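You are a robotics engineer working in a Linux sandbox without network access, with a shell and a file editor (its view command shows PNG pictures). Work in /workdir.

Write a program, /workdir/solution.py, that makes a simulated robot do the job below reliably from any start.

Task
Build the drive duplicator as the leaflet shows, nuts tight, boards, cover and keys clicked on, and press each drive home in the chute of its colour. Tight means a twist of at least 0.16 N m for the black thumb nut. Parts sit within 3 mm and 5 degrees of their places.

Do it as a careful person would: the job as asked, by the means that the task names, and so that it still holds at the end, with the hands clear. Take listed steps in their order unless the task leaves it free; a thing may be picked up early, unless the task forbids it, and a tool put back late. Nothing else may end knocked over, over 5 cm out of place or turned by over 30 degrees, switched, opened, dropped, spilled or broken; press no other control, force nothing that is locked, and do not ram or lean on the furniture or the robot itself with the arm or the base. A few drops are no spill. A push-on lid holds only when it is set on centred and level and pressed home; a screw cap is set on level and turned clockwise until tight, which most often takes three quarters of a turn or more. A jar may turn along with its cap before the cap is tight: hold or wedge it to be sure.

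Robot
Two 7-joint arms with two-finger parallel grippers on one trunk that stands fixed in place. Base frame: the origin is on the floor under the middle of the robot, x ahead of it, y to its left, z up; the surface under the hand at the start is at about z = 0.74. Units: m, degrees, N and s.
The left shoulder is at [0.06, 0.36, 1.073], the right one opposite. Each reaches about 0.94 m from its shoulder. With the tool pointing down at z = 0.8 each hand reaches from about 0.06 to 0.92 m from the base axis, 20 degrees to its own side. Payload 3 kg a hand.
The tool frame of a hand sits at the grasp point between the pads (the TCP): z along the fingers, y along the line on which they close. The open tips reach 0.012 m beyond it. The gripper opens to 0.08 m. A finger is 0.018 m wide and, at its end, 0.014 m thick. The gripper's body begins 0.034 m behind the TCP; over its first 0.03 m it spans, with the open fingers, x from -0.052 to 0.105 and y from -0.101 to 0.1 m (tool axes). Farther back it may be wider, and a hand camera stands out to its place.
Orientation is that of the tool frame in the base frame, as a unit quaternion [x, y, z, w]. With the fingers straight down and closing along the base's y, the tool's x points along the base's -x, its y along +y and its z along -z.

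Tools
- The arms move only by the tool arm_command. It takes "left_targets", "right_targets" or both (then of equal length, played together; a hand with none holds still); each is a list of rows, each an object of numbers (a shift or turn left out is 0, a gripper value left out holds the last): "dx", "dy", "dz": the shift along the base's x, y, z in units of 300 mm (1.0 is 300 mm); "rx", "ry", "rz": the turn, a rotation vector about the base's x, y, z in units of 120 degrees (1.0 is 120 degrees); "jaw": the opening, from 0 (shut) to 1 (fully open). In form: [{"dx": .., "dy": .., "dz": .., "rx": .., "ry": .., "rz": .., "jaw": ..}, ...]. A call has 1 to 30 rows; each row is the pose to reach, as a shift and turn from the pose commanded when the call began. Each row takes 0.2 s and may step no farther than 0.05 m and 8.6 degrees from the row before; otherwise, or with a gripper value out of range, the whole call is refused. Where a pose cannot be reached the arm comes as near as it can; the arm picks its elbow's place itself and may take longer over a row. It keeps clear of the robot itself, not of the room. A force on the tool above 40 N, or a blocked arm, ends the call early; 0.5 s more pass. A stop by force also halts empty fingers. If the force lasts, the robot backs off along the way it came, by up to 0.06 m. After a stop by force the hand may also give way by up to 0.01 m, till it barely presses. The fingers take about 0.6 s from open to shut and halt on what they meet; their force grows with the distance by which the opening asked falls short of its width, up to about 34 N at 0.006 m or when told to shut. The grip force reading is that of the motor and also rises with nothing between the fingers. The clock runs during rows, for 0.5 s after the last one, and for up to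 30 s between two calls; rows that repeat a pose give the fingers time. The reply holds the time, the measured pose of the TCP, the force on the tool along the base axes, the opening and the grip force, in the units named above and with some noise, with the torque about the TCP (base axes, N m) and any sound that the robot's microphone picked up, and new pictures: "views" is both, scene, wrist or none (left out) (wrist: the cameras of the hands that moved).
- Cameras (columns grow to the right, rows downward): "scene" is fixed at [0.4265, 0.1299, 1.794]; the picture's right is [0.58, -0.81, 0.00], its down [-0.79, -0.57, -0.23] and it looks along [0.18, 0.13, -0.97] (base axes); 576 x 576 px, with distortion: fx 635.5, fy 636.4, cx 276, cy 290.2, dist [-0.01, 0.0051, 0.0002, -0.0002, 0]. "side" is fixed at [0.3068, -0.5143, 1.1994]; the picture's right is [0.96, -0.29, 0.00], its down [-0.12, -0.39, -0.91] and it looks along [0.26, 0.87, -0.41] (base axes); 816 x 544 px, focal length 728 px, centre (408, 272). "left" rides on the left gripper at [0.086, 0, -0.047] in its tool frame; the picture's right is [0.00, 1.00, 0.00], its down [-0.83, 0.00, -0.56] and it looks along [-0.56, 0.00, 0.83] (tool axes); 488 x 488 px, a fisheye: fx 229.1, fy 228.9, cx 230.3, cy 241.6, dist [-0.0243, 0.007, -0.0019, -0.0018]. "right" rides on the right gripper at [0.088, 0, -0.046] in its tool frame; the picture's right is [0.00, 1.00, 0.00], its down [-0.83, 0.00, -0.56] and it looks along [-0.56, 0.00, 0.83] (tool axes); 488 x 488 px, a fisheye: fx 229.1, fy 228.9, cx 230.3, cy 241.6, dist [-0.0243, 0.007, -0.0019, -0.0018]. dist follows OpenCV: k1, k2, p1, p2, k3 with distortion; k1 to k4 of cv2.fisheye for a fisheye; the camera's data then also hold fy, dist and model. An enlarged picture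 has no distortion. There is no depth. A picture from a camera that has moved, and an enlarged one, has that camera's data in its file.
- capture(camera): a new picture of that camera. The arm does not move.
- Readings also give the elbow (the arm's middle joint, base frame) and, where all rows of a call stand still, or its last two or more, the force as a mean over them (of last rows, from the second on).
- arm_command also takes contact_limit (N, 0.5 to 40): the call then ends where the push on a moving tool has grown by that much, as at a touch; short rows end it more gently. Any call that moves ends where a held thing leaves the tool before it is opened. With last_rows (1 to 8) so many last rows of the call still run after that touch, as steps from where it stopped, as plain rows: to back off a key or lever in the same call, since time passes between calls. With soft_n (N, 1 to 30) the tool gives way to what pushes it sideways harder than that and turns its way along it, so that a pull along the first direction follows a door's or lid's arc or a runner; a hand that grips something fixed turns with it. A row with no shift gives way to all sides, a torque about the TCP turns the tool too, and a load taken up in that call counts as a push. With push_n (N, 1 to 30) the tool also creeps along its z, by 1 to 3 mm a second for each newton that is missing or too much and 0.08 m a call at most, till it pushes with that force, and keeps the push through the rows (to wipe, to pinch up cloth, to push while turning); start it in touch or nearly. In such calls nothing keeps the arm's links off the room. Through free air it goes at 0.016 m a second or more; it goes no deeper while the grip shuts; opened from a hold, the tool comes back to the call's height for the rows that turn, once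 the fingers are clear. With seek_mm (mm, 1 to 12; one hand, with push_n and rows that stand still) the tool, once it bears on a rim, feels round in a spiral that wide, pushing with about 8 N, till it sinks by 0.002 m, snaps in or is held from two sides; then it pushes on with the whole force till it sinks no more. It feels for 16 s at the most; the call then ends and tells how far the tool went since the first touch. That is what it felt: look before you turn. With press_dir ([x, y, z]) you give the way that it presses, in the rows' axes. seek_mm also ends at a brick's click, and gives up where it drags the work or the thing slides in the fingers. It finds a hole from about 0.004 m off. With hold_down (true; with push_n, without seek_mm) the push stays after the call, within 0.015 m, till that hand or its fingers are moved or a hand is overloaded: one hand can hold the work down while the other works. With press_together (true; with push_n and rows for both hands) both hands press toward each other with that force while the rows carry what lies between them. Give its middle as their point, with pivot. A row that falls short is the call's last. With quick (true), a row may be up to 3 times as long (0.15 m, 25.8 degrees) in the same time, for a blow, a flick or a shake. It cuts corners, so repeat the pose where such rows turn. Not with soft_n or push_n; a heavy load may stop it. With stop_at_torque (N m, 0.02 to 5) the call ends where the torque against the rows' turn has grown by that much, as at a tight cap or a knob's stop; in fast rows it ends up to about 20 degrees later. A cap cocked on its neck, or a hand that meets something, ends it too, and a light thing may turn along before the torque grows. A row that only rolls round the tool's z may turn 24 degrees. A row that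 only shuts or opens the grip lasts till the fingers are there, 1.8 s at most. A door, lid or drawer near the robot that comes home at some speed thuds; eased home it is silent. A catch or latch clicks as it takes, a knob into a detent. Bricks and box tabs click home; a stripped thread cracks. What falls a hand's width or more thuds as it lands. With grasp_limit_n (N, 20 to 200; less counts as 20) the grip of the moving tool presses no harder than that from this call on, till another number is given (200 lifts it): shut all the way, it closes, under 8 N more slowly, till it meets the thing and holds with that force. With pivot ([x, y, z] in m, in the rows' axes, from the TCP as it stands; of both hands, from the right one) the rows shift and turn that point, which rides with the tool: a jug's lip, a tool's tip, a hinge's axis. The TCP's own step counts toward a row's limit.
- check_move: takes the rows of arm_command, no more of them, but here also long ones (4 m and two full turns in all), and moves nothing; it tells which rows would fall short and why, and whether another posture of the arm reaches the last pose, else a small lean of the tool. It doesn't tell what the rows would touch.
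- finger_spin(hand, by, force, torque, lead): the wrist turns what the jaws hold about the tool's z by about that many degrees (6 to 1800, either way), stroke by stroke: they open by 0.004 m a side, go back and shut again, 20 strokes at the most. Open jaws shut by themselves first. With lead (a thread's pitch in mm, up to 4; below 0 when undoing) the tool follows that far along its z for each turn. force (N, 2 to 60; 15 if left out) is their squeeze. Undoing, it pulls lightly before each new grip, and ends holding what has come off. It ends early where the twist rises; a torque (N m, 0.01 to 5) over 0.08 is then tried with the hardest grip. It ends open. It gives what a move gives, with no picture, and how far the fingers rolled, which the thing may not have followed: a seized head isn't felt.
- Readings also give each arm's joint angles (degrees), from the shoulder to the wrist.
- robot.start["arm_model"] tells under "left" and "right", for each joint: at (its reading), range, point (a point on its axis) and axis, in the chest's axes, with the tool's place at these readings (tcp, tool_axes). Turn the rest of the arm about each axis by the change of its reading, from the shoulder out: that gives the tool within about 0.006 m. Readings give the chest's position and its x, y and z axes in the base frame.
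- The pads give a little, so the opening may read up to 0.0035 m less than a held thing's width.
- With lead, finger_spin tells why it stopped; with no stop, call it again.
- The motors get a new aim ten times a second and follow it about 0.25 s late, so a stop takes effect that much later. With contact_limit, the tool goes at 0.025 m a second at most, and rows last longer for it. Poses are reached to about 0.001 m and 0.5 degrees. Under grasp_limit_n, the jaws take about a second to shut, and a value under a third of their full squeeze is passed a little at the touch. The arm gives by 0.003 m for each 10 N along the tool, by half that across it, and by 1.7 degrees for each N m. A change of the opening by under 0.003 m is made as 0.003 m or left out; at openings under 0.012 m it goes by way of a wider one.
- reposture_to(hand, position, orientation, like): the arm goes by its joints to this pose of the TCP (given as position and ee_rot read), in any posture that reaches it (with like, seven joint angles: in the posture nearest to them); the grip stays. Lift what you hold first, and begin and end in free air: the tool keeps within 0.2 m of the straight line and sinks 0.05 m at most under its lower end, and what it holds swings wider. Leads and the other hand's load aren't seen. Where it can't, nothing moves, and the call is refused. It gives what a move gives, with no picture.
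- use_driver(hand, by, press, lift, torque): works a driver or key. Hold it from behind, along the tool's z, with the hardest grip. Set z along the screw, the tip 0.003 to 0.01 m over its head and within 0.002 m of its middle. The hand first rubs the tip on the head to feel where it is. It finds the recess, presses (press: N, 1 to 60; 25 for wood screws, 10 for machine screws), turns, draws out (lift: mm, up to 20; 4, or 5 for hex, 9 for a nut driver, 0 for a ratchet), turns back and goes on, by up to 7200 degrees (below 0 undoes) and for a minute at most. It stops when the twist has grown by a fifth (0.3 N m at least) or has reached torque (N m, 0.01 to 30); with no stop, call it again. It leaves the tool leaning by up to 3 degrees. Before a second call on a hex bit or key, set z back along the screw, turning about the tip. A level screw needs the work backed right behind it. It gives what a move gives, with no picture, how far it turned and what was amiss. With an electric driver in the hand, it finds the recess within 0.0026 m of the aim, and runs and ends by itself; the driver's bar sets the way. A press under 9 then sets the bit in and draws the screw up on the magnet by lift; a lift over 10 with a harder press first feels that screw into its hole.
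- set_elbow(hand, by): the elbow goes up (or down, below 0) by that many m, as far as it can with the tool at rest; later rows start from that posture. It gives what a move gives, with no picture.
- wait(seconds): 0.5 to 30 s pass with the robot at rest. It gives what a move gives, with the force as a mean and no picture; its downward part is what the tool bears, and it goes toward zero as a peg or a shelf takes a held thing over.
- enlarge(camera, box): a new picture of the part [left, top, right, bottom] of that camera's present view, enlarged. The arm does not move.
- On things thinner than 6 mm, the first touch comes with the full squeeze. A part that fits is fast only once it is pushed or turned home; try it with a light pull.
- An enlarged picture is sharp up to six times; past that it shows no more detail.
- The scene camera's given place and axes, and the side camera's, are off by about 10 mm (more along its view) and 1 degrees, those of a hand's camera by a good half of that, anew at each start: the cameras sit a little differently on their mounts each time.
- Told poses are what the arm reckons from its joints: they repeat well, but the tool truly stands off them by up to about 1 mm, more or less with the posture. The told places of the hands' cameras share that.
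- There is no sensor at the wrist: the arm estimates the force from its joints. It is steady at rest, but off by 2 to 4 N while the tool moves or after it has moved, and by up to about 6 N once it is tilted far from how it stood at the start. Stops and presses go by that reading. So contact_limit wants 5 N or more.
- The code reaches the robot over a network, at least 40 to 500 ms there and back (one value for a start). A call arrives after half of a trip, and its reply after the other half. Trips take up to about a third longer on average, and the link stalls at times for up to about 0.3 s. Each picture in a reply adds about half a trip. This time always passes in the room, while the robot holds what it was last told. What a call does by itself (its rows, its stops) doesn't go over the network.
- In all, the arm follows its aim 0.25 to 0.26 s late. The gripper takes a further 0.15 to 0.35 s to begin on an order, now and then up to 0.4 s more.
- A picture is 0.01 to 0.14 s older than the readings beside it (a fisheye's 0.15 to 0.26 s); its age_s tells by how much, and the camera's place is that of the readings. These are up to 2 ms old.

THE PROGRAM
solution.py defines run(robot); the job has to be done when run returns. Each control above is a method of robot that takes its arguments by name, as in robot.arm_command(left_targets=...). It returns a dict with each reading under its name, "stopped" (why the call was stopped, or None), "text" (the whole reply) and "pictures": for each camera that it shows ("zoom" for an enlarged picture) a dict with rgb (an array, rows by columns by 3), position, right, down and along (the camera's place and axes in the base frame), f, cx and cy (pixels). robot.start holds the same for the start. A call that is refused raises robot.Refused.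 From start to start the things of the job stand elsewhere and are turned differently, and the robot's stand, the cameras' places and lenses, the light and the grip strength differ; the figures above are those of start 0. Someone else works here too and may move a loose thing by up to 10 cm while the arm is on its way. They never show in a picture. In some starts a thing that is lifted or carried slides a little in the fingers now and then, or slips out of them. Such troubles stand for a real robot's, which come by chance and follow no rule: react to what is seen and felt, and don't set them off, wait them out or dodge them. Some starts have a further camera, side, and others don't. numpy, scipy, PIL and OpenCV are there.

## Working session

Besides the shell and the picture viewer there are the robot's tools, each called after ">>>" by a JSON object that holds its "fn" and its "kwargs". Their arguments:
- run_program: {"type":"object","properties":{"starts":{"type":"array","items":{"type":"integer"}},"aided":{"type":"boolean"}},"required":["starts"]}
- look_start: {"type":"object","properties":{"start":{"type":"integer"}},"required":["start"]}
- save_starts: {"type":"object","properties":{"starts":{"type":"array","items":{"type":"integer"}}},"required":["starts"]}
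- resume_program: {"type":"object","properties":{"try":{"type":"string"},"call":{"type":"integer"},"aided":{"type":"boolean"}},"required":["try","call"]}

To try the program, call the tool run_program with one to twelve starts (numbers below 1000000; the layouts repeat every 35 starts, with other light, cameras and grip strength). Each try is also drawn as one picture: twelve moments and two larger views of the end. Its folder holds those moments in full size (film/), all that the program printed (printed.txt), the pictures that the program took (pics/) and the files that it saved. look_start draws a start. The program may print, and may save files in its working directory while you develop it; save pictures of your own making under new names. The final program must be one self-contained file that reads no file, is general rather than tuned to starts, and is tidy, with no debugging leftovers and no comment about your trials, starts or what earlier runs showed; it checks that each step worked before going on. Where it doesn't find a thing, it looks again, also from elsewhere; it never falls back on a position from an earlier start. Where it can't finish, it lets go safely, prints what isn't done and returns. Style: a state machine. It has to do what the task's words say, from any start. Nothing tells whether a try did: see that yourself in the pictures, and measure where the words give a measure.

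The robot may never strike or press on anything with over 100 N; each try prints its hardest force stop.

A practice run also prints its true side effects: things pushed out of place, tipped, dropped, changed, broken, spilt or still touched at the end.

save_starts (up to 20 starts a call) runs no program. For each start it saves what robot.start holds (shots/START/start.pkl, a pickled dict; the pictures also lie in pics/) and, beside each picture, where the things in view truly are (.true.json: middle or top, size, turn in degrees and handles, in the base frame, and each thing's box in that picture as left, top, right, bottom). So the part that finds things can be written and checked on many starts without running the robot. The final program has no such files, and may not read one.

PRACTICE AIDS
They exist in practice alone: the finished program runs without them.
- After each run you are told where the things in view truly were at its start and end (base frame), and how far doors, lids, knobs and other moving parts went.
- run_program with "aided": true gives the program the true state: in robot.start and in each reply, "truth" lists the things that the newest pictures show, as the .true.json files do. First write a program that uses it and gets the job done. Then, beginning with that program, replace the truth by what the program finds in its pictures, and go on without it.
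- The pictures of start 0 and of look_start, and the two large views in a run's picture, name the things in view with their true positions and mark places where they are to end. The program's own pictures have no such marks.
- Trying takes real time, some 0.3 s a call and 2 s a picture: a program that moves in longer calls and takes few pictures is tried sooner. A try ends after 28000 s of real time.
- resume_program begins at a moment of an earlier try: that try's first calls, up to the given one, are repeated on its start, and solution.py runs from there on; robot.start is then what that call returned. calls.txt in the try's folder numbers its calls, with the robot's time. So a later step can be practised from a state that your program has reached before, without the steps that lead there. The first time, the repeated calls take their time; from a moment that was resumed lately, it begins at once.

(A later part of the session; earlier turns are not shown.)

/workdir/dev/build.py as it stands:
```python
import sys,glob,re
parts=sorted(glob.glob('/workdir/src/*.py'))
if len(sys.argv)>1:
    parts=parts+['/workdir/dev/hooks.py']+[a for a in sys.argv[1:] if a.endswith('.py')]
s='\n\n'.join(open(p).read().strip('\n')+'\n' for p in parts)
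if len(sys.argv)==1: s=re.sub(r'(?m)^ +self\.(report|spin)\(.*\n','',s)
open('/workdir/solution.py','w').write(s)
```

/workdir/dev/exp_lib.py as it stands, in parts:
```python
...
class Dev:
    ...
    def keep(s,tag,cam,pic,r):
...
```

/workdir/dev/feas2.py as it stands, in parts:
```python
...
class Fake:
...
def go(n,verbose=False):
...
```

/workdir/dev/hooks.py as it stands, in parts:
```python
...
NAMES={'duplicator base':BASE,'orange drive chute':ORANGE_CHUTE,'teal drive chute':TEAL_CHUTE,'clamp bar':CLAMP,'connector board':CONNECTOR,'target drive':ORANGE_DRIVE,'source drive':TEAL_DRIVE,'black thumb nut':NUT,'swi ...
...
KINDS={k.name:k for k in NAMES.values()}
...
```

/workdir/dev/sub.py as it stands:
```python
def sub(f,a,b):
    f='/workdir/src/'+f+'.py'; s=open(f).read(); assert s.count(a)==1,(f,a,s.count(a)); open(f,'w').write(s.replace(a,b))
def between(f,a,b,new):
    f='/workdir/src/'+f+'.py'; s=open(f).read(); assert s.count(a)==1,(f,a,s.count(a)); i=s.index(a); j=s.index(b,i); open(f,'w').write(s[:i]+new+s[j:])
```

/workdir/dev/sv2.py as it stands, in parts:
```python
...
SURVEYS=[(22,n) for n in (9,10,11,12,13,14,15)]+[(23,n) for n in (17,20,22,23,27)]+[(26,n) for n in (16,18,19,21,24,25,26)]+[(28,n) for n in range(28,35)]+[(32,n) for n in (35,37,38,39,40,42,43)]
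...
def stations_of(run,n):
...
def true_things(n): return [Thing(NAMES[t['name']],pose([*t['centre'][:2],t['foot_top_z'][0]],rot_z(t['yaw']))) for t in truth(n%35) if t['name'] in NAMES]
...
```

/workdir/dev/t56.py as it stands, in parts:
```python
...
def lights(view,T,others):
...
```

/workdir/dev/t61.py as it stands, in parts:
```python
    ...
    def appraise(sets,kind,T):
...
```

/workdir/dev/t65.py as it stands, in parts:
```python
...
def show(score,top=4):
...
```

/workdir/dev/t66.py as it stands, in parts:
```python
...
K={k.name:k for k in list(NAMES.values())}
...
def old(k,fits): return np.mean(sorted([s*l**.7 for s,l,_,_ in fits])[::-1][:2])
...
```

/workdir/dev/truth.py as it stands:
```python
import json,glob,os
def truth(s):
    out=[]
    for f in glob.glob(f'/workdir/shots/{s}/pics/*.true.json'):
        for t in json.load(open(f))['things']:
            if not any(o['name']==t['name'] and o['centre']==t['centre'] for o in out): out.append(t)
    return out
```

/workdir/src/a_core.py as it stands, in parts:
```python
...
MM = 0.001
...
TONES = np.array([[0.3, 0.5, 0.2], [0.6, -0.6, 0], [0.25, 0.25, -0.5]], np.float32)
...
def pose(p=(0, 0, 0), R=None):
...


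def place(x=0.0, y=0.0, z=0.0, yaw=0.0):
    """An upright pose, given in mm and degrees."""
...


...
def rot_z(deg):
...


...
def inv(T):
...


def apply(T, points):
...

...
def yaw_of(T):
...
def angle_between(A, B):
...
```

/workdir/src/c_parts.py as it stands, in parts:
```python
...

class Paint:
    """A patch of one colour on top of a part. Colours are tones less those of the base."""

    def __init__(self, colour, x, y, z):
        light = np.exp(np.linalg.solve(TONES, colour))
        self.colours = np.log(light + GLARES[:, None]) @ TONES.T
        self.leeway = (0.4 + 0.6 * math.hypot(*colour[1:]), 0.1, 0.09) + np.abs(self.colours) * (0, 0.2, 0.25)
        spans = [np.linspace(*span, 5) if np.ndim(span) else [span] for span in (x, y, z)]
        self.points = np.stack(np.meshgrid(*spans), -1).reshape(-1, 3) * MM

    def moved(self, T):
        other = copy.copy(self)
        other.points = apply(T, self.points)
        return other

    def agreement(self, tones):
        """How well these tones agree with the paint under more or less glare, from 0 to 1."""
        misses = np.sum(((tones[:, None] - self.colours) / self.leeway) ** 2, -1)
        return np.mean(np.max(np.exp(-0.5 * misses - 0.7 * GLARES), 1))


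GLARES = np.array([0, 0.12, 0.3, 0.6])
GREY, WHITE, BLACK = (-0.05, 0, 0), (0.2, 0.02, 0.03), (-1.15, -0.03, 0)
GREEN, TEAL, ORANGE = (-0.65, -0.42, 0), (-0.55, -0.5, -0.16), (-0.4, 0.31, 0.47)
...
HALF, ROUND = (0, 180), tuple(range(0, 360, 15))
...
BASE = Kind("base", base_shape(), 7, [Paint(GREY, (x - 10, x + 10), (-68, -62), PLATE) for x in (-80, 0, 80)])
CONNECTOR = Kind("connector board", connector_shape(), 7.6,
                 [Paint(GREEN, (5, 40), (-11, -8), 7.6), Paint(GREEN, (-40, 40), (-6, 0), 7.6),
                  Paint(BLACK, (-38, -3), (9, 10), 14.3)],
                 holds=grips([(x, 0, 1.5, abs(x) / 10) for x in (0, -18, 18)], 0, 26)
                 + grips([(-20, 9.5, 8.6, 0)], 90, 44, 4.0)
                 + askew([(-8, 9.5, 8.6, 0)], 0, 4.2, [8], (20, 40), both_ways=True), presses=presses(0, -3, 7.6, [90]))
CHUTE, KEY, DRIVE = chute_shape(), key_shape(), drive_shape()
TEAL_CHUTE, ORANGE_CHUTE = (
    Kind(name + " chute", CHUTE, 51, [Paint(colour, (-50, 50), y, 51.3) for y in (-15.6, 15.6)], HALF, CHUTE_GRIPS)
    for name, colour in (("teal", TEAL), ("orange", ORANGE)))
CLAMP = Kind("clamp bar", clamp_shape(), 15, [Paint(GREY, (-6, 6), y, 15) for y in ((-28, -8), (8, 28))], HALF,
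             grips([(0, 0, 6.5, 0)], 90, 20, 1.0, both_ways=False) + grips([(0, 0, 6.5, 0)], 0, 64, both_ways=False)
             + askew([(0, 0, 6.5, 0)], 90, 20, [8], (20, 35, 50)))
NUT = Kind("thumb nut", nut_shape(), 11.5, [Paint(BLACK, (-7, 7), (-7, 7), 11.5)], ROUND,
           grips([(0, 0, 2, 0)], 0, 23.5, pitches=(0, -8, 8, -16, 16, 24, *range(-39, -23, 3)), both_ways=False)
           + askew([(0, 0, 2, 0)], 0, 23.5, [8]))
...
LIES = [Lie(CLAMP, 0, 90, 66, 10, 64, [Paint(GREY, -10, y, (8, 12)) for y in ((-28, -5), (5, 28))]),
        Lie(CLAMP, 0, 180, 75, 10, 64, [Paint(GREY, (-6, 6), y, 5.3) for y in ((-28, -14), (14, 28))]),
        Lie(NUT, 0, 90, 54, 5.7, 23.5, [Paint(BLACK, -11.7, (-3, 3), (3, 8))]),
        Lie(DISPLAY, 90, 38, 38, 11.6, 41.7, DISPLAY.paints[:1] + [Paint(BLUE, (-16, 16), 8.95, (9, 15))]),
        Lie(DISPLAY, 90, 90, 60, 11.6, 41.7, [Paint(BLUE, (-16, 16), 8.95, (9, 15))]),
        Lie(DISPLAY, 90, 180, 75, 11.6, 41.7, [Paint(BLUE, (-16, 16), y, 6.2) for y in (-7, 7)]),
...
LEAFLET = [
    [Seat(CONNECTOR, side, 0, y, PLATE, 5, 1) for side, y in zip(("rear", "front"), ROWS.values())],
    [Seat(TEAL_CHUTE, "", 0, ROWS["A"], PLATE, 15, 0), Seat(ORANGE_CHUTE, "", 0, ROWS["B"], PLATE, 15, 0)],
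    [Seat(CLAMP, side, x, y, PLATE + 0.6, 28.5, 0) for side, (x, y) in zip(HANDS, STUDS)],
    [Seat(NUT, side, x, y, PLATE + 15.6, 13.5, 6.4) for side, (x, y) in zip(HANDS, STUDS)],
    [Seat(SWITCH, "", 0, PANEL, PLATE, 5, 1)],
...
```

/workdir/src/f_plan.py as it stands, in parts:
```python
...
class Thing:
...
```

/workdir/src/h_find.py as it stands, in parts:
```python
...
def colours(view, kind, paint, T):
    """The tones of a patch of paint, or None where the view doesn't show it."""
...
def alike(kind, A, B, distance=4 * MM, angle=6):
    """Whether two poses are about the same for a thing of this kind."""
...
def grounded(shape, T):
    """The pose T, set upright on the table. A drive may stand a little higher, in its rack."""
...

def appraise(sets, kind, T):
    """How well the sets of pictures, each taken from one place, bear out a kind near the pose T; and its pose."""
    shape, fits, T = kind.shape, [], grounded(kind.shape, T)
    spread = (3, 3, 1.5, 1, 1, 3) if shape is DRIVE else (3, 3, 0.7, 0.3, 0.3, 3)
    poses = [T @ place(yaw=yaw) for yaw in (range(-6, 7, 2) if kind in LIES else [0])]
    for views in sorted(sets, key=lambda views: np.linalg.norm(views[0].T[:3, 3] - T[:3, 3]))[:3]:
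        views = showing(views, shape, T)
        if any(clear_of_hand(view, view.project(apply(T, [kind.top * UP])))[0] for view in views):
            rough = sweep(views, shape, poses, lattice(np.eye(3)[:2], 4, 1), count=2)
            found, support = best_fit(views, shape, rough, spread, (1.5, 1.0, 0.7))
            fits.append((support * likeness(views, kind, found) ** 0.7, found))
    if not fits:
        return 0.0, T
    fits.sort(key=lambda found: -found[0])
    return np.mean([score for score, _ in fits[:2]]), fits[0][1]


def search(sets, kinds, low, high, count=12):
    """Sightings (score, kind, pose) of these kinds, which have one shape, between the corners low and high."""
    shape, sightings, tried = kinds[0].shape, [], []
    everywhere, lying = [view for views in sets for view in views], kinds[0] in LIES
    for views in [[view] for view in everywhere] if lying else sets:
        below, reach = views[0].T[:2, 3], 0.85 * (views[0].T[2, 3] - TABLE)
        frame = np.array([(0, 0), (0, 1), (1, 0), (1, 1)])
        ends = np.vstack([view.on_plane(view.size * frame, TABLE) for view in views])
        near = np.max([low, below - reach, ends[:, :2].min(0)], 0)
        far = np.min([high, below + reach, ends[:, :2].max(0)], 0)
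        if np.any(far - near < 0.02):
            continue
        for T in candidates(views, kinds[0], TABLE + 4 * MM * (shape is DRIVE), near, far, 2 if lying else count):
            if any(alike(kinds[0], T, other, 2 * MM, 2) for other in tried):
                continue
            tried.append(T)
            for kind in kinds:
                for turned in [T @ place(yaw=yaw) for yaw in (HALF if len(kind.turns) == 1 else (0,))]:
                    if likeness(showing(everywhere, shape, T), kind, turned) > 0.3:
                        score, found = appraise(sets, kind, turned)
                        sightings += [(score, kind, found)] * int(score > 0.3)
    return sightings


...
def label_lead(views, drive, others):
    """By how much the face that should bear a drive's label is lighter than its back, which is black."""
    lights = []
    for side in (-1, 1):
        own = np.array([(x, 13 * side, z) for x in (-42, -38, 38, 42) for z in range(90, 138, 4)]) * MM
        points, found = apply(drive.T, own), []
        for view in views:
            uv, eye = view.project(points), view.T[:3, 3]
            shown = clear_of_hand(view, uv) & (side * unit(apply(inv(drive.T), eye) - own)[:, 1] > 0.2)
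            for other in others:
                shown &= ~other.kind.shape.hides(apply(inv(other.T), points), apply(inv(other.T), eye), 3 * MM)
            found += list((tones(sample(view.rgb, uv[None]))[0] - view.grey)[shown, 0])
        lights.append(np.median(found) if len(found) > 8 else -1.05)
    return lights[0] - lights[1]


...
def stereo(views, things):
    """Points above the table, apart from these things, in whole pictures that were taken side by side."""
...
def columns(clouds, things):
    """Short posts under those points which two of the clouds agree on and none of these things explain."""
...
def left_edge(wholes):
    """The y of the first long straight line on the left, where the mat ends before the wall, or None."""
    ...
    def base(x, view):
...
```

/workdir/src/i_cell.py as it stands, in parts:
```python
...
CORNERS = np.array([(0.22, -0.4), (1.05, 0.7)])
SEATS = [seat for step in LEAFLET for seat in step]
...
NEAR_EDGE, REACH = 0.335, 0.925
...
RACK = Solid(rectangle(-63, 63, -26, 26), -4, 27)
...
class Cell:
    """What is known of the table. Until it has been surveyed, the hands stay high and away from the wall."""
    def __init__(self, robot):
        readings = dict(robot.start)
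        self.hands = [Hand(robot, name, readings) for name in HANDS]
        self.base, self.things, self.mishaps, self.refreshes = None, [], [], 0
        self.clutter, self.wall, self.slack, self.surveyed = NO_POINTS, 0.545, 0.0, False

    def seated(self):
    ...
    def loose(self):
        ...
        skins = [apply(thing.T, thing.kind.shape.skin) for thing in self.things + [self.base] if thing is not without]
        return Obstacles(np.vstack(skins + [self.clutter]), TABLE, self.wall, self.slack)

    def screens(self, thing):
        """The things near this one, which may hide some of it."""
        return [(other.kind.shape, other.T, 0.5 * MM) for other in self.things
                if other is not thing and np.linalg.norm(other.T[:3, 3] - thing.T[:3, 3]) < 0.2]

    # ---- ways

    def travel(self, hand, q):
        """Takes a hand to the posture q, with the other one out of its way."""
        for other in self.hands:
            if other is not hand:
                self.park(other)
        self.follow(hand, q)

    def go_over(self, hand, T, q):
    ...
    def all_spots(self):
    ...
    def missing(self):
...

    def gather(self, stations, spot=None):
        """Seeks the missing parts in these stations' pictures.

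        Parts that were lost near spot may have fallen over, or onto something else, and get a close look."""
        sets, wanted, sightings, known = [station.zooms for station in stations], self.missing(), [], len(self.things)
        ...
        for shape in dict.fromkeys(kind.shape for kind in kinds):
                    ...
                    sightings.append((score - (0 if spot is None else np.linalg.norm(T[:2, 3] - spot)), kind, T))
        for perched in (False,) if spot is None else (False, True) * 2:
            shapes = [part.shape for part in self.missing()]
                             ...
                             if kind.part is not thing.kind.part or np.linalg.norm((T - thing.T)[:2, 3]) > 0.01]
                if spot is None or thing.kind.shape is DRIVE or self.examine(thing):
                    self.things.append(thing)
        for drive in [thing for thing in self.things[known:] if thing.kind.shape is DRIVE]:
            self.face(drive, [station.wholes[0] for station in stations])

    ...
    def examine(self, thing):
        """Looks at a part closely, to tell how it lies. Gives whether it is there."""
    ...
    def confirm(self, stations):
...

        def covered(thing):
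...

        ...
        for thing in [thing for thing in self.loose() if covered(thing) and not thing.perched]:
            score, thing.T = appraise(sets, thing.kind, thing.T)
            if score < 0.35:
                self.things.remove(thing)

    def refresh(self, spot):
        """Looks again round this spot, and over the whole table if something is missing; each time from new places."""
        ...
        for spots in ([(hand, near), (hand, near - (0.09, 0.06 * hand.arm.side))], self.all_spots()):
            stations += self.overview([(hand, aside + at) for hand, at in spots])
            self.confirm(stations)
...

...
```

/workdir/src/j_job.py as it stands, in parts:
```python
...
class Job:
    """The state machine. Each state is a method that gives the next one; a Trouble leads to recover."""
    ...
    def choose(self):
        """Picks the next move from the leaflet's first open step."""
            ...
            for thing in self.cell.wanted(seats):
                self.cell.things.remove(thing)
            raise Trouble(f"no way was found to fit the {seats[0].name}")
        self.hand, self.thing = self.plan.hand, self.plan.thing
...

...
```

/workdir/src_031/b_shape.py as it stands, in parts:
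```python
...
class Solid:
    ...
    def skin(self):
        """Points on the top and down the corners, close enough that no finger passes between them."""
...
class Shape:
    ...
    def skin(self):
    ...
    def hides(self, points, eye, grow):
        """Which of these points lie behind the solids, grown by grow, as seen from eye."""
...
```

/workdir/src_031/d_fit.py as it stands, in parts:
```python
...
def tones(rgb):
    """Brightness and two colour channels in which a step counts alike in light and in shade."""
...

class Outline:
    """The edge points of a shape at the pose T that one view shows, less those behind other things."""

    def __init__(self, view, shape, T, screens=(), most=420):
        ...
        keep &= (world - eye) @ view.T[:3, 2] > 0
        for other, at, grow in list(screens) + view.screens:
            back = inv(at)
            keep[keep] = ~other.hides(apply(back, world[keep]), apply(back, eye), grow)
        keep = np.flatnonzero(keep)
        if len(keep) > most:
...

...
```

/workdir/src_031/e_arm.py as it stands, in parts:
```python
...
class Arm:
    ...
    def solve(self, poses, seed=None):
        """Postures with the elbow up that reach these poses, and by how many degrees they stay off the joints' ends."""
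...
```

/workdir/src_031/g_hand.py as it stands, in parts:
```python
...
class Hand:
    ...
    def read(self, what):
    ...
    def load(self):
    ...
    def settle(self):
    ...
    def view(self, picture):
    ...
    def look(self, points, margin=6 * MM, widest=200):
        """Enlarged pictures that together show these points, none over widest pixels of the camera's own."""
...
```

```bash
cd /workdir; cat > dev/t69.py <<'E'
exec(open('/workdir/dev/t66.py').read().split("if __name__")[0])
exec('def show'+open('/workdir/dev/t65.py').read().split('def show')[1].split('def old')[0])
H={**pickle.load(open('dev/holes0.pkl','rb')),**pickle.load(open('dev/holes1.pkl','rb'))}
for i,hs in H.items():
    for h,f in zip(hs,DATA[i][3]): f[3].append(h)
DATA=[d for i,d in enumerate(DATA) if (d[4] or old(d[1],d[3])>.25) and not (d[1] is CONNECTOR and 'switch board' in d[5]) and not (d[1] is CLAMP and 'connector board' in d[5])]
def mk(colour,L):
    light=np.exp(np.linalg.solve(TONES,colour)); C=np.log(light*L[:,:1]+L[:,1:2])@TONES.T
    lee=(0.4+0.6*math.hypot(*colour[1:]),.1,.09)+np.abs(C)*(0,.2,.25)
    return lambda t:np.mean(np.max(np.exp(-.5*np.sum(((t[:,None]-C)/lee)**2,-1)-L[:,2]),1))
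def scorer(L,a,b,nh=1):
    L=np.array(L,float); A={k:[mk(p.colours[0],L) for p in k.paints]+[mk((-1.4,-.02,0),np.array([[1,0,0.]]))]*(k is CLAMP) for k in K.values()}
    def score(k,fits):
        r=[]
        for s,_,_,tn in fits:
            m=[max(map(f,t)) for f,t in zip(A[k],tn) if t]
            if k is CLAMP and len(tn)>2 and tn[2]: m+=m[-1:]*(nh-1)
            r.append(s**a*(np.mean(m) if m else 0)**b)
        return np.mean(sorted(r)[::-1][:2])
    return score
G=[(1,g,.7*g) for g in GLARES]
for name,sc in (('hole2',scorer(G,1,.7,2)),('shade',scorer(G+[(.6,0,.2)],1,.7,2)),('shade2',scorer(G+[(.7,0,.1),(.5,0,.25)],1,.7,2))):
    print(name); show(sc)
E
python3 dev/t69.py
```

```text
hole2
connector board true 0.56(30) 0.61(25) 0.63(11) 0.63(23) med 0.72 | false 0.34(24) 0.34(14) 0.33(35) 0.32(33) | margin 0.26(30) 0.33(35) 0.34(23)
clamp bar       true 0.62(13) 0.66(26) 0.67(40) 0.69(10) med 0.83 | false 0.42(18) 0.36(35) 0.35(39) 0.35(30) | margin 0.33(18) 0.35(26) 0.36(13)
thumb nut       true 0.30(17) 0.39(20) 0.62(28) 0.71(17) med 0.80 | false 0.40(21) 0.39(34) 0.37(14) 0.36(17) | margin -0.06(17) 0.11(20) 0.30(28)
switch board    true 0.52(42) 0.58(34) 0.61(9) 0.62(10) med 0.67 | false 0.29(24) 0.29(21) 0.27(19) 0.27(28) | margin 0.34(21) 0.35(10) 0.35(28)
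cover           true 0.59(15) 0.61(34) 0.65(24) 0.70(13) med 0.76 | false 0.43(21) 0.42(30) 0.42(42) 0.41(15) | margin 0.18(15) 0.23(34) 0.29(30)
display         true 0.50(34) 0.68(15) 0.74(20) 0.81(17) med 0.90 | false 0.27(43) 0.25(25) 0.25(29) | margin 0.50(34) 0.66(43) 0.68(15)
white key       true 0.64(17) 0.68(30) 0.70(43) 0.71(28) med 0.83 | false 0.50(23) 0.49(27) 0.47(22) 0.45(42) | margin 0.27(28) 0.31(21) 0.32(17)
red key         true 0.68(14) 0.71(13) 0.72(11) 0.72(20) med 0.82 | false 0.35(35) 0.33(38) 0.33(18) 0.32(29) | margin 0.39(13) 0.39(14) 0.43(20)
shade
connector board true 0.56(30) 0.62(25) 0.63(11) 0.63(23) med 0.73 | false 0.34(24) 0.34(14) 0.33(35) 0.32(33) | margin 0.26(30) 0.34(23) 0.34(35)
clamp bar       true 0.66(26) 0.72(42) 0.73(13) 0.75(9) med 0.84 | false 0.45(18) 0.37(35) 0.37(27) 0.37(21) | margin 0.34(26) 0.39(35) 0.40(42)
thumb nut       true 0.30(17) 0.39(20) 0.62(28) 0.71(17) med 0.81 | false 0.40(21) 0.39(34) 0.37(14) 0.36(17) | margin -0.06(17) 0.11(20) 0.30(28)
switch board    true 0.53(42) 0.61(9) 0.62(34) 0.65(25) med 0.70 | false 0.29(24) 0.29(21) 0.28(10) 0.27(28) | margin 0.37(24) 0.38(10) 0.38(20)
cover           true 0.61(34) 0.63(15) 0.65(24) 0.70(13) med 0.76 | false 0.44(21) 0.42(30) 0.42(42) 0.42(15) | margin 0.22(15) 0.23(34) 0.29(30)
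display         true 0.56(34) 0.69(15) 0.74(20) 0.81(17) med 0.90 | false 0.27(43) 0.26(29) 0.26(25) | margin 0.56(34) 0.66(43) 0.69(15)
white key       true 0.69(30) 0.70(17) 0.70(43) 0.71(28) med 0.83 | false 0.50(23) 0.50(27) 0.48(17) 0.47(22) | margin 0.22(17) 0.25(28) 0.31(21)
red key         true 0.68(14) 0.71(13) 0.72(11) 0.72(20) med 0.82 | false 0.35(35) 0.33(38) 0.33(18) 0.32(29) | margin 0.39(13) 0.39(14) 0.43(20)
shade2
connector board true 0.56(30) 0.62(25) 0.63(11) 0.63(23) med 0.73 | false 0.34(24) 0.34(14) 0.33(35) 0.32(33) | margin 0.27(30) 0.34(23) 0.35(35)
clamp bar       true 0.66(26) 0.72(42) 0.74(13) 0.75(9) med 0.85 | false 0.46(18) 0.39(32) 0.39(27) 0.38(21) | margin 0.34(26) 0.39(35) 0.39(18)
thumb nut       true 0.31(17) 0.39(20) 0.62(28) 0.72(17) med 0.81 | false 0.40(21) 0.39(34) 0.37(14) 0.36(17) | margin -0.05(17) 0.11(20) 0.31(28)
switch board    true 0.57(42) 0.63(9) 0.65(34) 0.66(25) med 0.71 | false 0.29(21) 0.29(24) 0.28(10) 0.27(28) | margin 0.39(20) 0.40(24) 0.41(26)
cover           true 0.63(34) 0.65(24) 0.66(15) 0.70(13) med 0.76 | false 0.44(21) 0.43(15) 0.42(42) 0.42(33) | margin 0.23(15) 0.24(34) 0.29(30)
display         true 0.58(34) 0.72(15) 0.74(20) 0.81(17) med 0.90 | false 0.27(43) 0.26(29) 0.26(25) | margin 0.58(34) 0.66(43) 0.69(29)
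white key       true 0.69(30) 0.70(43) 0.75(17) 0.75(28) med 0.84 | false 0.50(27) 0.50(23) 0.50(17) 0.48(28) | margin 0.25(17) 0.27(28) 0.28(43)
red key         true 0.69(14) 0.71(13) 0.72(11) 0.72(20) med 0.82 | false 0.35(35) 0.33(38) 0.33(29) 0.33(18) | margin 0.38(13) 0.40(14) 0.43(20)
```

```bash
cd /workdir; python3 - <<'E'
exec(open('/workdir/dev/sub.py').read())
between('c_parts','class Paint:','GREY, WHITE, BLACK','''# Lights as gain, glare and how unlikely they are: plain, three with glare, two in shade.
LIGHTS = np.array([(1, 0, 0), (1, 0.12, 0.08), (1, 0.3, 0.21), (1, 0.6, 0.42), (0.7, 0, 0.1), (0.5, 0, 0.25)])


class Paint:
    """A patch of one colour on top of a part. Colours are tones less those of the base."""

    def __init__(self, colour, x, y, z, lights=LIGHTS):
        plain = np.exp(np.linalg.solve(TONES, colour))
        self.colours, self.doubts = np.log(plain * lights[:, :1] + lights[:, 1:2]) @ TONES.T, lights[:, 2]
        self.leeway = (0.4 + 0.6 * math.hypot(*colour[1:]), 0.1, 0.09) + np.abs(self.colours) * (0, 0.2, 0.25)
        spans = [np.linspace(*span, 5) if np.ndim(span) else [span] for span in (x, y, z)]
        self.points = np.stack(np.meshgrid(*spans), -1).reshape(-1, 3) * MM

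    def moved(self, T):
        other = copy.copy(self)
        other.points = apply(T, self.points)
        return other

    def agreement(self, tones):
        """How well these tones agree with the paint in one of the lights, from 0 to 1."""
        misses = np.sum(((tones[:, None] - self.colours) / self.leeway) ** 2, -1)
        return np.mean(np.max(np.exp(-0.5 * misses - self.doubts), 1))


def clamp_paints(bar, hole):
    """The grey of both arms at the height bar, and the dark of the hole, which counts as much as they do."""
    return [paint for y in ((-28, -12), (12, 28)) for paint in (
        Paint(GREY, (-6, 6), y, bar), Paint((-1.4, -0.02, 0), (-1.2, 1.2), (-1.2, 1.2), hole, LIGHTS[:1]))]


''')
sub('c_parts','''15, [Paint(GREY, (-6, 6), y, 15) for y in ((-28, -8), (8, 28))], HALF,''','''15, clamp_paints(15, 15), HALF,''')
sub('c_parts','''64, [Paint(GREY, (-6, 6), y, 5.3) for y in ((-28, -14), (14, 28))]),''','''64, clamp_paints(5.3, 0)),''')
sub('d_fit','''class Outline:''','''def hidden(points, eye, screens):
    """Which of these points lie behind one of the screens (a shape, its pose, and how much larger it may be)."""
    behind = np.zeros(len(points), bool)
    for shape, T, grow in screens:
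        back, rest = inv(T), ~behind
        behind[rest] = shape.hides(apply(back, points[rest]), apply(back, eye), grow)
    return behind


class Outline:''')
sub('d_fit','''        for other, at, grow in list(screens) + view.screens:
            back = inv(at)
            keep[keep] = ~other.hides(apply(back, world[keep]), apply(back, eye), grow)
''','''        keep[keep] = ~hidden(world[keep], eye, list(screens) + view.screens)
''')
sub('h_find','''            for other in others:
                shown &= ~other.kind.shape.hides(apply(inv(other.T), points), apply(inv(other.T), eye), 3 * MM)
''','''            shown &= ~hidden(points, eye, [(other.kind.shape, other.T, 3 * MM) for other in others])
''')
sub('h_find','''def appraise(sets, kind, T):
    """How well the sets of pictures, each taken from one place, bear out a kind near the pose T; and its pose."""
    shape, fits, T = kind.shape, [], grounded(kind.shape, T)
''','''def appraise(sets, kind, T, screens=()):
    """How well the sets of pictures, each taken from one place, bear out a kind near the pose T; and its pose."""
    shape, fits, T = kind.shape, [], grounded(kind.shape, T)
    sets = [views for views in sets if hidden(apply(T, shape.corners), views[0].T[:3, 3], screens).mean() < 0.3] or sets
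''')
sub('h_find','def search(sets, kinds, low, high, count=12):','def search(sets, kinds, low, high, count=12, screens=()):')
sub('h_find','score, found = appraise(sets, kind, turned)','score, found = appraise(sets, kind, turned, screens)')
sub('i_cell','''        self.base, self.things, self.mishaps, self.refreshes = None, [], [], 0
''','''        self.base, self.things, self.blanks, self.mishaps, self.refreshes = None, [], [], [], 0
''')
between('i_cell','''    def gather(self''','''        for perched in (False,)''','''    def forget(self, thing):
        self.things.remove(thing)
        self.blanks.append(thing)

    def doubt(self, kind, T, spot):
        """What a sighting loses for being far from where the part was lost, and for each time it led nowhere."""
        blanks = [blank for blank in self.blanks if blank.kind.part is kind.part and alike(NUT, blank.T, T, 25 * MM)]
        return 0 if spot is None else min(0.15, np.linalg.norm(T[:2, 3] - spot)) + 0.08 * len(blanks)

    def gather(self, stations, spot=None):
        """Seeks the missing parts in these stations' pictures, first the drives, which may hide others.

        Parts that were lost near spot may have fallen over, or onto something else, and get a close look."""
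        sets, wanted, sightings, known = [station.zooms for station in stations], self.missing(), [], len(self.things)
        kinds = list(dict.fromkeys(wanted)) + [lie for lie in LIES if lie.part in wanted and spot is not None]
        for shape in sorted(dict.fromkeys(kind.shape for kind in kinds), key=lambda shape: shape is not DRIVE):
            same, screens = [kind for kind in kinds if kind.shape is shape], self.drives(choose(sightings, wanted))
            for score, kind, T in search(sets, same, *CORNERS, screens=screens * (shape is not DRIVE)):
                if min(np.linalg.norm((hand.arm.shoulder - T[:3, 3])[:2]) for hand in self.hands) < REACH:
                    sightings.append((score - self.doubt(kind, T, spot), kind, T))
''')
sub('i_cell','''                if spot is None or thing.kind.shape is DRIVE or self.examine(thing):
                    self.things.append(thing)
''','''                there = spot is None or thing.kind.shape is DRIVE or self.examine(thing)
                (self.things if there else self.blanks).append(thing)
''')
sub('i_cell','''    # ---- ways
''','''    def drives(self, more=()):
        """The standing drives as screens."""
        return [(DRIVE, thing.T, 0) for thing in self.loose() + self.seated() + list(more) if thing.kind.shape is DRIVE]

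    # ---- ways
''')
sub('i_cell','''            score, thing.T = appraise(sets, thing.kind, thing.T)
''','''            score, thing.T = appraise(sets, thing.kind, thing.T, self.drives() * (thing.kind.shape is not DRIVE))
''')
between('i_cell','''    def refresh(self''','''            stations += self.overview''','''    def refresh(self, spot, thorough):
        """Looks again round this spot, and over the whole table if something is missing; each time from new places."""
        self.refreshes += 1
        hand, stations = self.hands[0 if spot[1] > 0.1 else 1], []
        near, aside = np.clip(spot, (0.42, -0.2), (0.8, self.wall - 0.2)), rot_z(137 * self.refreshes)[:2, 0] * 0.04
        close = [(hand, near), (hand, near - (0.09, 0.06 * hand.arm.side))]
        for spots in [close + self.all_spots()] if thorough and self.missing() else [close, self.all_spots()]:
''')
sub('j_job','''                self.cell.things.remove(thing)
''','''                self.cell.forget(thing)
''')
sub('j_job','''            cell.things.remove(thing)
        cell.refresh((self.hand.pose if self.hand else cell.base.T)[:2, 3])''','''            cell.forget(thing)
        cell.refresh((self.hand.pose if self.hand else cell.base.T)[:2, 3], self.setbacks % 3 == 0)''')
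E
grep -n "def hides" -A22 src/b_shape.py | head -60; grep -n "corners" src/b_shape.py
```

```text
130:    def hides(self, points, eye, grow):
131-        """Which of these points lie behind the solids, grown by grow, as seen from eye."""
132-        sight = unit(eye - points)
133-        ahead = np.maximum(sight @ self.centres.T - np.sum(sight * points, 1, keepdims=True), 0)
134-        i, j = np.nonzero(cdist(points, self.centres, "sqeuclidean") - ahead ** 2 < (self.radii + 2 * grow) ** 2)
135-        normals = self.normals[j]
136-        room = self.offsets[j] + grow - np.einsum("kfc,kc->kf", normals, points[i])
137-        rate = np.einsum("kfc,kc->kf", normals, eye - points[i])
138-        t = room / np.where(np.abs(rate) < 1e-12, 1e-12, rate)
139-        enter, leave = np.where(rate < 0, t, 0).max(1), np.where(rate >= 0, t, 1).min(1)
140-        hidden = np.zeros(len(points), bool)
141-        hidden[i[np.maximum(enter, 0) < np.minimum(leave, 1)]] = True
142-        return hidden
143-
144-    def facing(self, eye):
145-        """Which edge points face eye (in the shape's frame), and where they are as seen from there."""
146-        sight = eye - self.point
147-        sight -= self.along * np.sum(sight * self.along, 1, keepdims=True)
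148-        far = np.linalg.norm(sight, axis=1, keepdims=True) + 1e-9
149-        sight /= far
150-        fa, fb = np.sum(sight * self.a, 1), np.sum(sight * self.b, 1)
151-        out = np.cross(self.along, sight)
152-        out *= np.sign(np.sum(out * (self.a + self.b), 1, keepdims=True))
21:        self.corners = np.array([(*p, z * MM) for z in (z0, z1) for p in outline])
25:        other.normals, other.corners = self.normals @ T[:3, :3].T, apply(T, self.corners)
30:        """Points on the top and down the corners, close enough that no finger passes between them."""
31:        foot, top = np.split(self.corners, 2)
117:        self.centres = np.array([s.corners.mean(0) for s in self.solids])
118:        self.radii = np.array([np.linalg.norm(s.corners - s.corners.mean(0), axis=1).max() for s in self.solids])
119:        corners = np.vstack([s.corners for s in self.solids])
120:        self.low, self.high = corners.min(0), corners.max(0)
122:        self.corners = np.array([(x, y, z) for x in (self.low[0], self.high[0])
```

```bash
cd /workdir; python3 - <<'E'
exec(open('/workdir/dev/sub.py').read())
sub('i_cell','''        blanks = [blank for blank in self.blanks if blank.kind.part is kind.part and alike(NUT, blank.T, T, 25 * MM)]
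        return 0 if spot is None else min(0.15, np.linalg.norm(T[:2, 3] - spot)) + 0.08 * len(blanks)
''','''        blanks = sum(np.linalg.norm((blank.T - T)[:2, 3]) < 25 * MM and blank.kind.part is kind.part
                     for blank in self.blanks)
        return 0 if spot is None else min(0.15, np.linalg.norm(T[:2, 3] - spot)) + 0.08 * blanks
''')
sub('i_cell','''            same, screens = [kind for kind in kinds if kind.shape is shape], self.drives(choose(sightings, wanted))
            for score, kind, T in search(sets, same, *CORNERS, screens=screens * (shape is not DRIVE)):
''','''            same, screens = [kind for kind in kinds if kind.shape is shape], self.drives(choose(sightings, wanted))
            for score, kind, T in search(sets, same, *CORNERS, screens=screens):
''')
sub('i_cell','self.drives() * (thing.kind.shape is not DRIVE))','self.drives())')
sub('h_find','''    sets = [views for views in sets if hidden(apply(T, shape.corners), views[0].T[:3, 3], screens).mean() < 0.3] or sets
''','''    corners, screens = apply(T, shape.corners), [screen for screen in screens if screen[0] is not shape]
    sets = [views for views in sets if hidden(corners, views[0].T[:3, 3], screens).mean() < 0.3] or sets
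''')
E
sed -n '40,100p' dev/feas2.py; cat dev/mkcache.py
```

```text
    for m,l,h,a,i,j in res[:2]:
        g=a.grips[i]; c,X=a.hand.arm.spheres(a.postures[i,j]); rooms=[]
        for o in cell.things+[cell.base]:
            ob=Obstacles(apply(o.T,o.kind.shape.skin),0,9); rooms.append((min(ob.links(c[0]),ob.hand(X[0],g.opening)),o.kind.name))
        ob=Obstacles(NO_POINTS,0,cell.wall); rooms.append((min(ob.links(c[0]),ob.hand(X[0],g.opening)),'wall'))
        ob=Obstacles(cell.clutter,0,9); rooms.append((min(ob.links(c[0]),ob.hand(X[0],g.opening)),'rack'))
        print('       %s links %.0f hand %.0f'%(a.hand.name,l*1e3,h*1e3),(g.T[:3,3]/MM).round(0),'w%.0f'%(g.width*1e3),X[0][:3,2].round(2),[(n,round(r*1e3)) for r,n in sorted(rooms)[:2]])
def go(n,verbose=False):
    cell=make(n); out=[]
    for step in LEAFLET:
        seats=[s for s in step if any(t.kind is s.kind and not t.seat for t in cell.things)]
        while seats:
            t0=time.time(); plan,seat=cell.plan(seats)
            if not plan:
                for th in cell.things:
                    if th.kind is seats[0].kind and not th.seat:
                        why(cell,th,th.T,HOVER,True); why(cell,th,shifted(cell.base.T@seats[0].T,seats[0].rest*UP),seats[0].entry-seats[0].rest+10*MM,False)
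                out.append('FAIL:'+seats[0].name.replace(' ','_')); s=seats.pop(0)
                c=[t for t in cell.things if t.kind is s.kind and not t.seat]
                if c: c[0].T,c[0].seat=cell.base.T@s.T,s
                continue
            th=plan.thing
            if verbose: print(th.kind.name,'->',seat.name if seat else 'spot',plan.hand.name,'%.1f'%plan.cost,(plan.grip.T[:3,3]/MM).round(0),plan.grip.T[:3,2].round(2),plan.grip.askew,plan.grip.width,'%.1fs'%(time.time()-t0))
            if plan.cost>6 or not seat: out.append('%s%s:%.0f%s'%('' if seat else '~',th.kind.name.replace(' ','_'),plan.cost,'/%d'%angle_between(plan.grip.T,plan.grip.first) if plan.grip.askew else ''))
            if seat:
                T=cell.base.T@seat.T
                th.T,th.seat=min((T@place(yaw=u) for u in seat.kind.turns),key=lambda T:angle_between(T,plan.goal)),seat; seats.remove(seat)
                if seat.kind.presses:
                    ways=cell.approaches(th,shifted(th.T,seat.rest*UP),20*MM,grips=th.kind.presses)
                    if not cheapest(th,ways,ways): out.append('NOPRESS:'+seat.name.replace(' ','_'))
            else: th.T,th.relays=plan.goal,th.relays+1
    print(n,'base',cell.base.T[:2,3].round(2),'%.0f'%yaw_of(cell.base.T),'wall %.2f'%cell.wall,'*' if hasattr(cell,'cached') else '',' '.join(out),flush=True)
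if __name__=='__main__':
    v=sys.argv[1]=='v'
    for n in sys.argv[1+v:]: go(int(n),v)
exec(open('/workdir/dev/feas2.py').read().split("if __name__")[0])
import hashlib
class St: pass
run=int(sys.argv[1])
for n in map(int,sys.argv[2:]):
    R=recs(run,'survey',n); fix={r['cam']:r['fix'] for r in recs(run,'sight',n)+recs(run,'recover',n)}
    cell=Cell(Fake(n)); cell.face=lambda *a:None
    for r in R: r['v'].T=r['v'].told@fix.get(r['cam'],r['fix'])
    tt=[Thing(NAMES[t['name']],pose([*t['centre'][:2],t['foot_top_z'][0]],rot_z(t['yaw']))) for t in truth(n) if t['name'] in NAMES]
    cell.base=[t for t in tt if t.kind is BASE][0]; grey={}
    for cam in HANDS:
        pl=[colours(r["v"],BASE,p,cell.base.T) for r in R[72:] if r["cam"]==cam for p in BASE.paints]
        grey[cam]=PLATE_TONES+np.median(np.vstack([c for c in pl if c is not None]),0)
    S=[]
    for k in range(0,72,12):
        s=St()
        for r in R[k:k+12]: r['v'].grey=grey[r['cam']]
        s.wholes=[R[k+i]['v'] for i in (0,10,11)]; s.zooms=[r['v'] for r in R[k+1:k+10]]; S.append(s)
    cell.gather(S)
    for t in cell.things:
        if t.kind.shape is DRIVE and angle_between(t.T,[x for x in tt if x.kind is t.kind][0].T)>90: t.T=t.T@place(yaw=180)
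    clouds=[stereo(s.wholes,cell.things+[cell.base]) for s in S]
    clutter=np.vstack([columns(clouds,cell.things+[cell.base])]+[apply(t.T,RACK.skin()) for t in cell.things if t.kind.shape is DRIVE])
    wall=left_edge([v for s in S for v in s.wholes])+0.028
    st=cell.hands[0].robot.start
    f='/workdir/dev/cache/%s.pkl'%hashlib.md5(repr(np.round(np.r_[st['left_position'],st['right_position'],st['pictures']['scene']['position']],3).tolist()).encode()).hexdigest()[:10]
    pickle.dump(dict(things=[(t.kind.name,t.T) for t in [cell.base]+cell.things],clutter=clutter,wall=wall,hands=[(fix.get(c,np.eye(4)),grey[c]) for c in HANDS]),open(f,'wb'))
    print(n,[k.name for k in cell.missing()],round(wall,3),list(fix),[g-PLATE_TONES for g in grey.values()],flush=True)
```

```bash
cd /workdir; cat > dev/full.py <<'E'
exec(open('/workdir/dev/sv2.py').read())
def survey_of(run,n):
    S=stations_of(run,n); cell=Cell(Fake(n%35)); cell.face=lambda *a:None; tt=true_things(n)
    cell.base=[t for t in tt if t.kind is BASE][0]; cell.gather(S); msg=[]
    for t in tt:
        c=[e for e in cell.things if e.kind is t.kind]
        if t.kind is BASE: continue
        if not c: msg.append('MISSED '+t.kind.name); continue
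        e=min(c,key=lambda e:np.linalg.norm(e.T[:3,3]-t.T[:3,3]))
        if e.kind.shape is DRIVE and angle_between(e.T,t.T)>90: e.T=e.T@place(yaw=180)
        if not alike(t.kind,e.T,t.T,7*MM,4): msg.append('OFF %s %s %.0f'%(t.kind.name,((e.T-t.T)[:3,3]*1e3).round(),yaw_of(e.T)-yaw_of(t.T)))
    if cell.missing(): msg.append('missing %s'%[k.name for k in cell.missing()])
    clouds=[stereo(s.wholes,cell.things+[cell.base]) for s in S]
    cell.clutter=np.vstack([columns(clouds,cell.things+[cell.base])]+[apply(t.T,RACK.skin()) for t in cell.things if t.kind.shape is DRIVE])
    cell.wall,cell.surveyed=left_edge([v for s in S for v in s.wholes])+0.028,True
    pickle.dump(dict(things=[(t.kind.name,t.T) for t in [cell.base]+cell.things],clutter=cell.clutter,wall=cell.wall),open(f'/workdir/dev/cache/L{n%35}.pkl','wb'))
    if msg: print('   ',n,msg,flush=True)
    return cell
def cached(n):
    C=pickle.load(open(f'/workdir/dev/cache/L{n%35}.pkl','rb')); cell=Cell(Fake(n%35)); K={k.name:k for k in NAMES.values()}
    cell.base,*cell.things=[Thing(K[a],T) for a,T in C['things']]; cell.clutter,cell.wall,cell.surveyed=C['clutter'],C['wall'],True
    return cell
if __name__=='__main__':
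    mode=sys.argv[1]; ns=list(map(int,sys.argv[2:])); RUN={n:r for r,n in SURVEYS}
    for n in ns:
        if mode=='s': t0=time.time(); survey_of(RUN[n],n); print(n,'surveyed %.0fs'%(time.time()-t0),flush=True)
        else: make=cached; go(n,mode=='v')
E
export OMP_NUM_THREADS=1
(python3 dev/full.py s 17 20 40 13 31 34 35 9 11 15 19 22 24 26 29 33 38 42 > /tmp/f0 2>&1 &) ; (python3 dev/full.py s 10 12 14 16 18 21 23 25 27 28 30 32 37 39 43 > /tmp/f1 2>&1 &)
ls dev/e*.py; cat dev/e14.py | head -40; sed -n '408,416p' runs/032_start35/calls.txt | cut -c1-150
```

```text
dev/e0.py
dev/e1.py
dev/e10.py
dev/e11.py
dev/e12.py
dev/e13.py
dev/e14.py
dev/e15.py
dev/e2.py
dev/e3.py
dev/e4.py
dev/e5.py
dev/e6.py
dev/e7.py
dev/e8.py
dev/e9.py
dev/exp_lib.py
cached_survey()
COVER.grips=[g for g in COVER.grips if g.width<0.01]
def choose2(self):
    self.hand, self.thing, self.attempts = None, None, 0
    th=[t for t in self.cell.things if t.kind is COVER][0]
    if th.relays>=2 or self.setbacks>1: return self.finish
    self.plan,self.seat=self.cell.aside(th),None
    if not self.plan: note('!! no plan'); return self.finish
    self.hand, self.thing = self.plan.hand, self.plan.thing
    return self.sight
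Job.choose=choose2; _wrap('choose')
408 547.4 s enlarge
409 548.6 s arm_command
410 552.1 s arm_command
411 553.8 s arm_command
412 555.2 s arm_command
413 556.6 s wait
414 557.8 s arm_command
415 559.0 s wait
416 562.1 s reposture_to
```

>>> {"fn": "save_starts", "kwargs": {"starts": [35]}}

```text
shots/35: start.pkl, pics/000_scene.true.json, pics/000_right.true.json, pics/000_left.true.json, pics/000_side.true.json
```

```bash
cd /workdir; cat > dev/er.py <<'E'
def resumed(robot,run,n,k,lost=None,hand='left'):
    """Job as it stood at plan k of that run; `lost` = kind of the thing that was in work."""
    class F: start=pickle.load(open(f'/workdir/shots/{n}/start.pkl','rb'))
    job=Job(F); cell=job.cell
    D=f'/workdir/runs/{run:03d}_start{n}/'; C=pickle.load(open(D+'cell%02d.pkl'%k,'rb')); C1=pickle.load(open(D+'cell01.pkl','rb')); th=[]
    for name,T,seat,relays,perched in C['things']:
        kind=KINDS[name.split('/')[0]]
        if '/' in name: kind=[l for l in LIES if l.part is kind][int(name[-1])]
        t=Thing(kind,T); t.seat,t.relays,t.perched=None if seat is None else SEATS[seat],relays,perched; th.append(t)
    cell.base,*cell.things=th; cell.clutter,cell.wall,cell.surveyed,cell.mishaps=C1['clutter'],C['wall'],True,C['mishaps']
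    for h,(h.fix,h.grey) in zip(cell.hands,C['hands']): h.robot=robot
    cell.hands[0].settle()
    for h in cell.hands: h.aim,h.jaw=h.pose,h.width
    if lost:
        job.hand,job.thing=cell.hands[hand=='right'],[t for t in cell.loose() if t.kind is lost][0]; job.setbacks=1
    job.survey=job.recover if lost else job.choose
    return job
E
cat > dev/e16.py <<'E'
del LEAFLET[2:]
def run(robot): resumed(robot,32,35,7,TEAL_CHUTE).run()
E
python3 - <<'E'
import pickle
for k in (6,7,8):
    C=pickle.load(open('/workdir/runs/032_start35/cell%02d.pkl'%k,'rb')); print(k,C['seats'],[(t[0],t[2]) for t in C['things'] if 'chute' in t[0]])
E
python3 dev/build.py dev/er.py dev/e16.py
```

```text
6 [2, 3] [('teal chute', None), ('orange chute', None)]
7 [2] [('teal chute', None), ('orange chute', 3)]
8 [2] [('orange chute', 3)]
```

```bash
cd /workdir; ps aux | grep -c "dev/full.py"; tail -n 20 /tmp/f0 /tmp/f1; ls runs | tail -5; wc -l src/*.py; cat dev/er.py dev/e16.py
```

```text
3
==> /tmp/f0 <==

==> /tmp/f1 <==
032_start38
032_start39
032_start40
032_start42
032_start43
   169 src/a_core.py
   161 src/b_shape.py
   345 src/c_parts.py
   178 src/d_fit.py
    78 src/e_arm.py
   208 src/f_plan.py
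   175 src/g_hand.py
   316 src/h_find.py
   394 src/i_cell.py
   385 src/j_job.py
  2409 total
def resumed(robot,run,n,k,lost=None,hand='left'):
    """Job as it stood at plan k of that run; `lost` = kind of the thing that was in work."""
    class F: start=pickle.load(open(f'/workdir/shots/{n}/start.pkl','rb'))
    job=Job(F); cell=job.cell
    D=f'/workdir/runs/{run:03d}_start{n}/'; C=pickle.load(open(D+'cell%02d.pkl'%k,'rb')); C1=pickle.load(open(D+'cell01.pkl','rb')); th=[]
    for name,T,seat,relays,perched in C['things']:
        kind=KINDS[name.split('/')[0]]
        if '/' in name: kind=[l for l in LIES if l.part is kind][int(name[-1])]
        t=Thing(kind,T); t.seat,t.relays,t.perched=None if seat is None else SEATS[seat],relays,perched; th.append(t)
    cell.base,*cell.things=th; cell.clutter,cell.wall,cell.surveyed,cell.mishaps=C1['clutter'],C['wall'],True,C['mishaps']
    for h,(h.fix,h.grey) in zip(cell.hands,C['hands']): h.robot=robot
    cell.hands[0].settle()
    for h in cell.hands: h.aim,h.jaw=h.pose,h.width
    if lost:
        job.hand,job.thing=cell.hands[hand=='right'],[t for t in cell.loose() if t.kind is lost][0]; job.setbacks=1
    job.survey=job.recover if lost else job.choose
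    return job
del LEAFLET[2:]
def run(robot): resumed(robot,32,35,7,TEAL_CHUTE).run()
```

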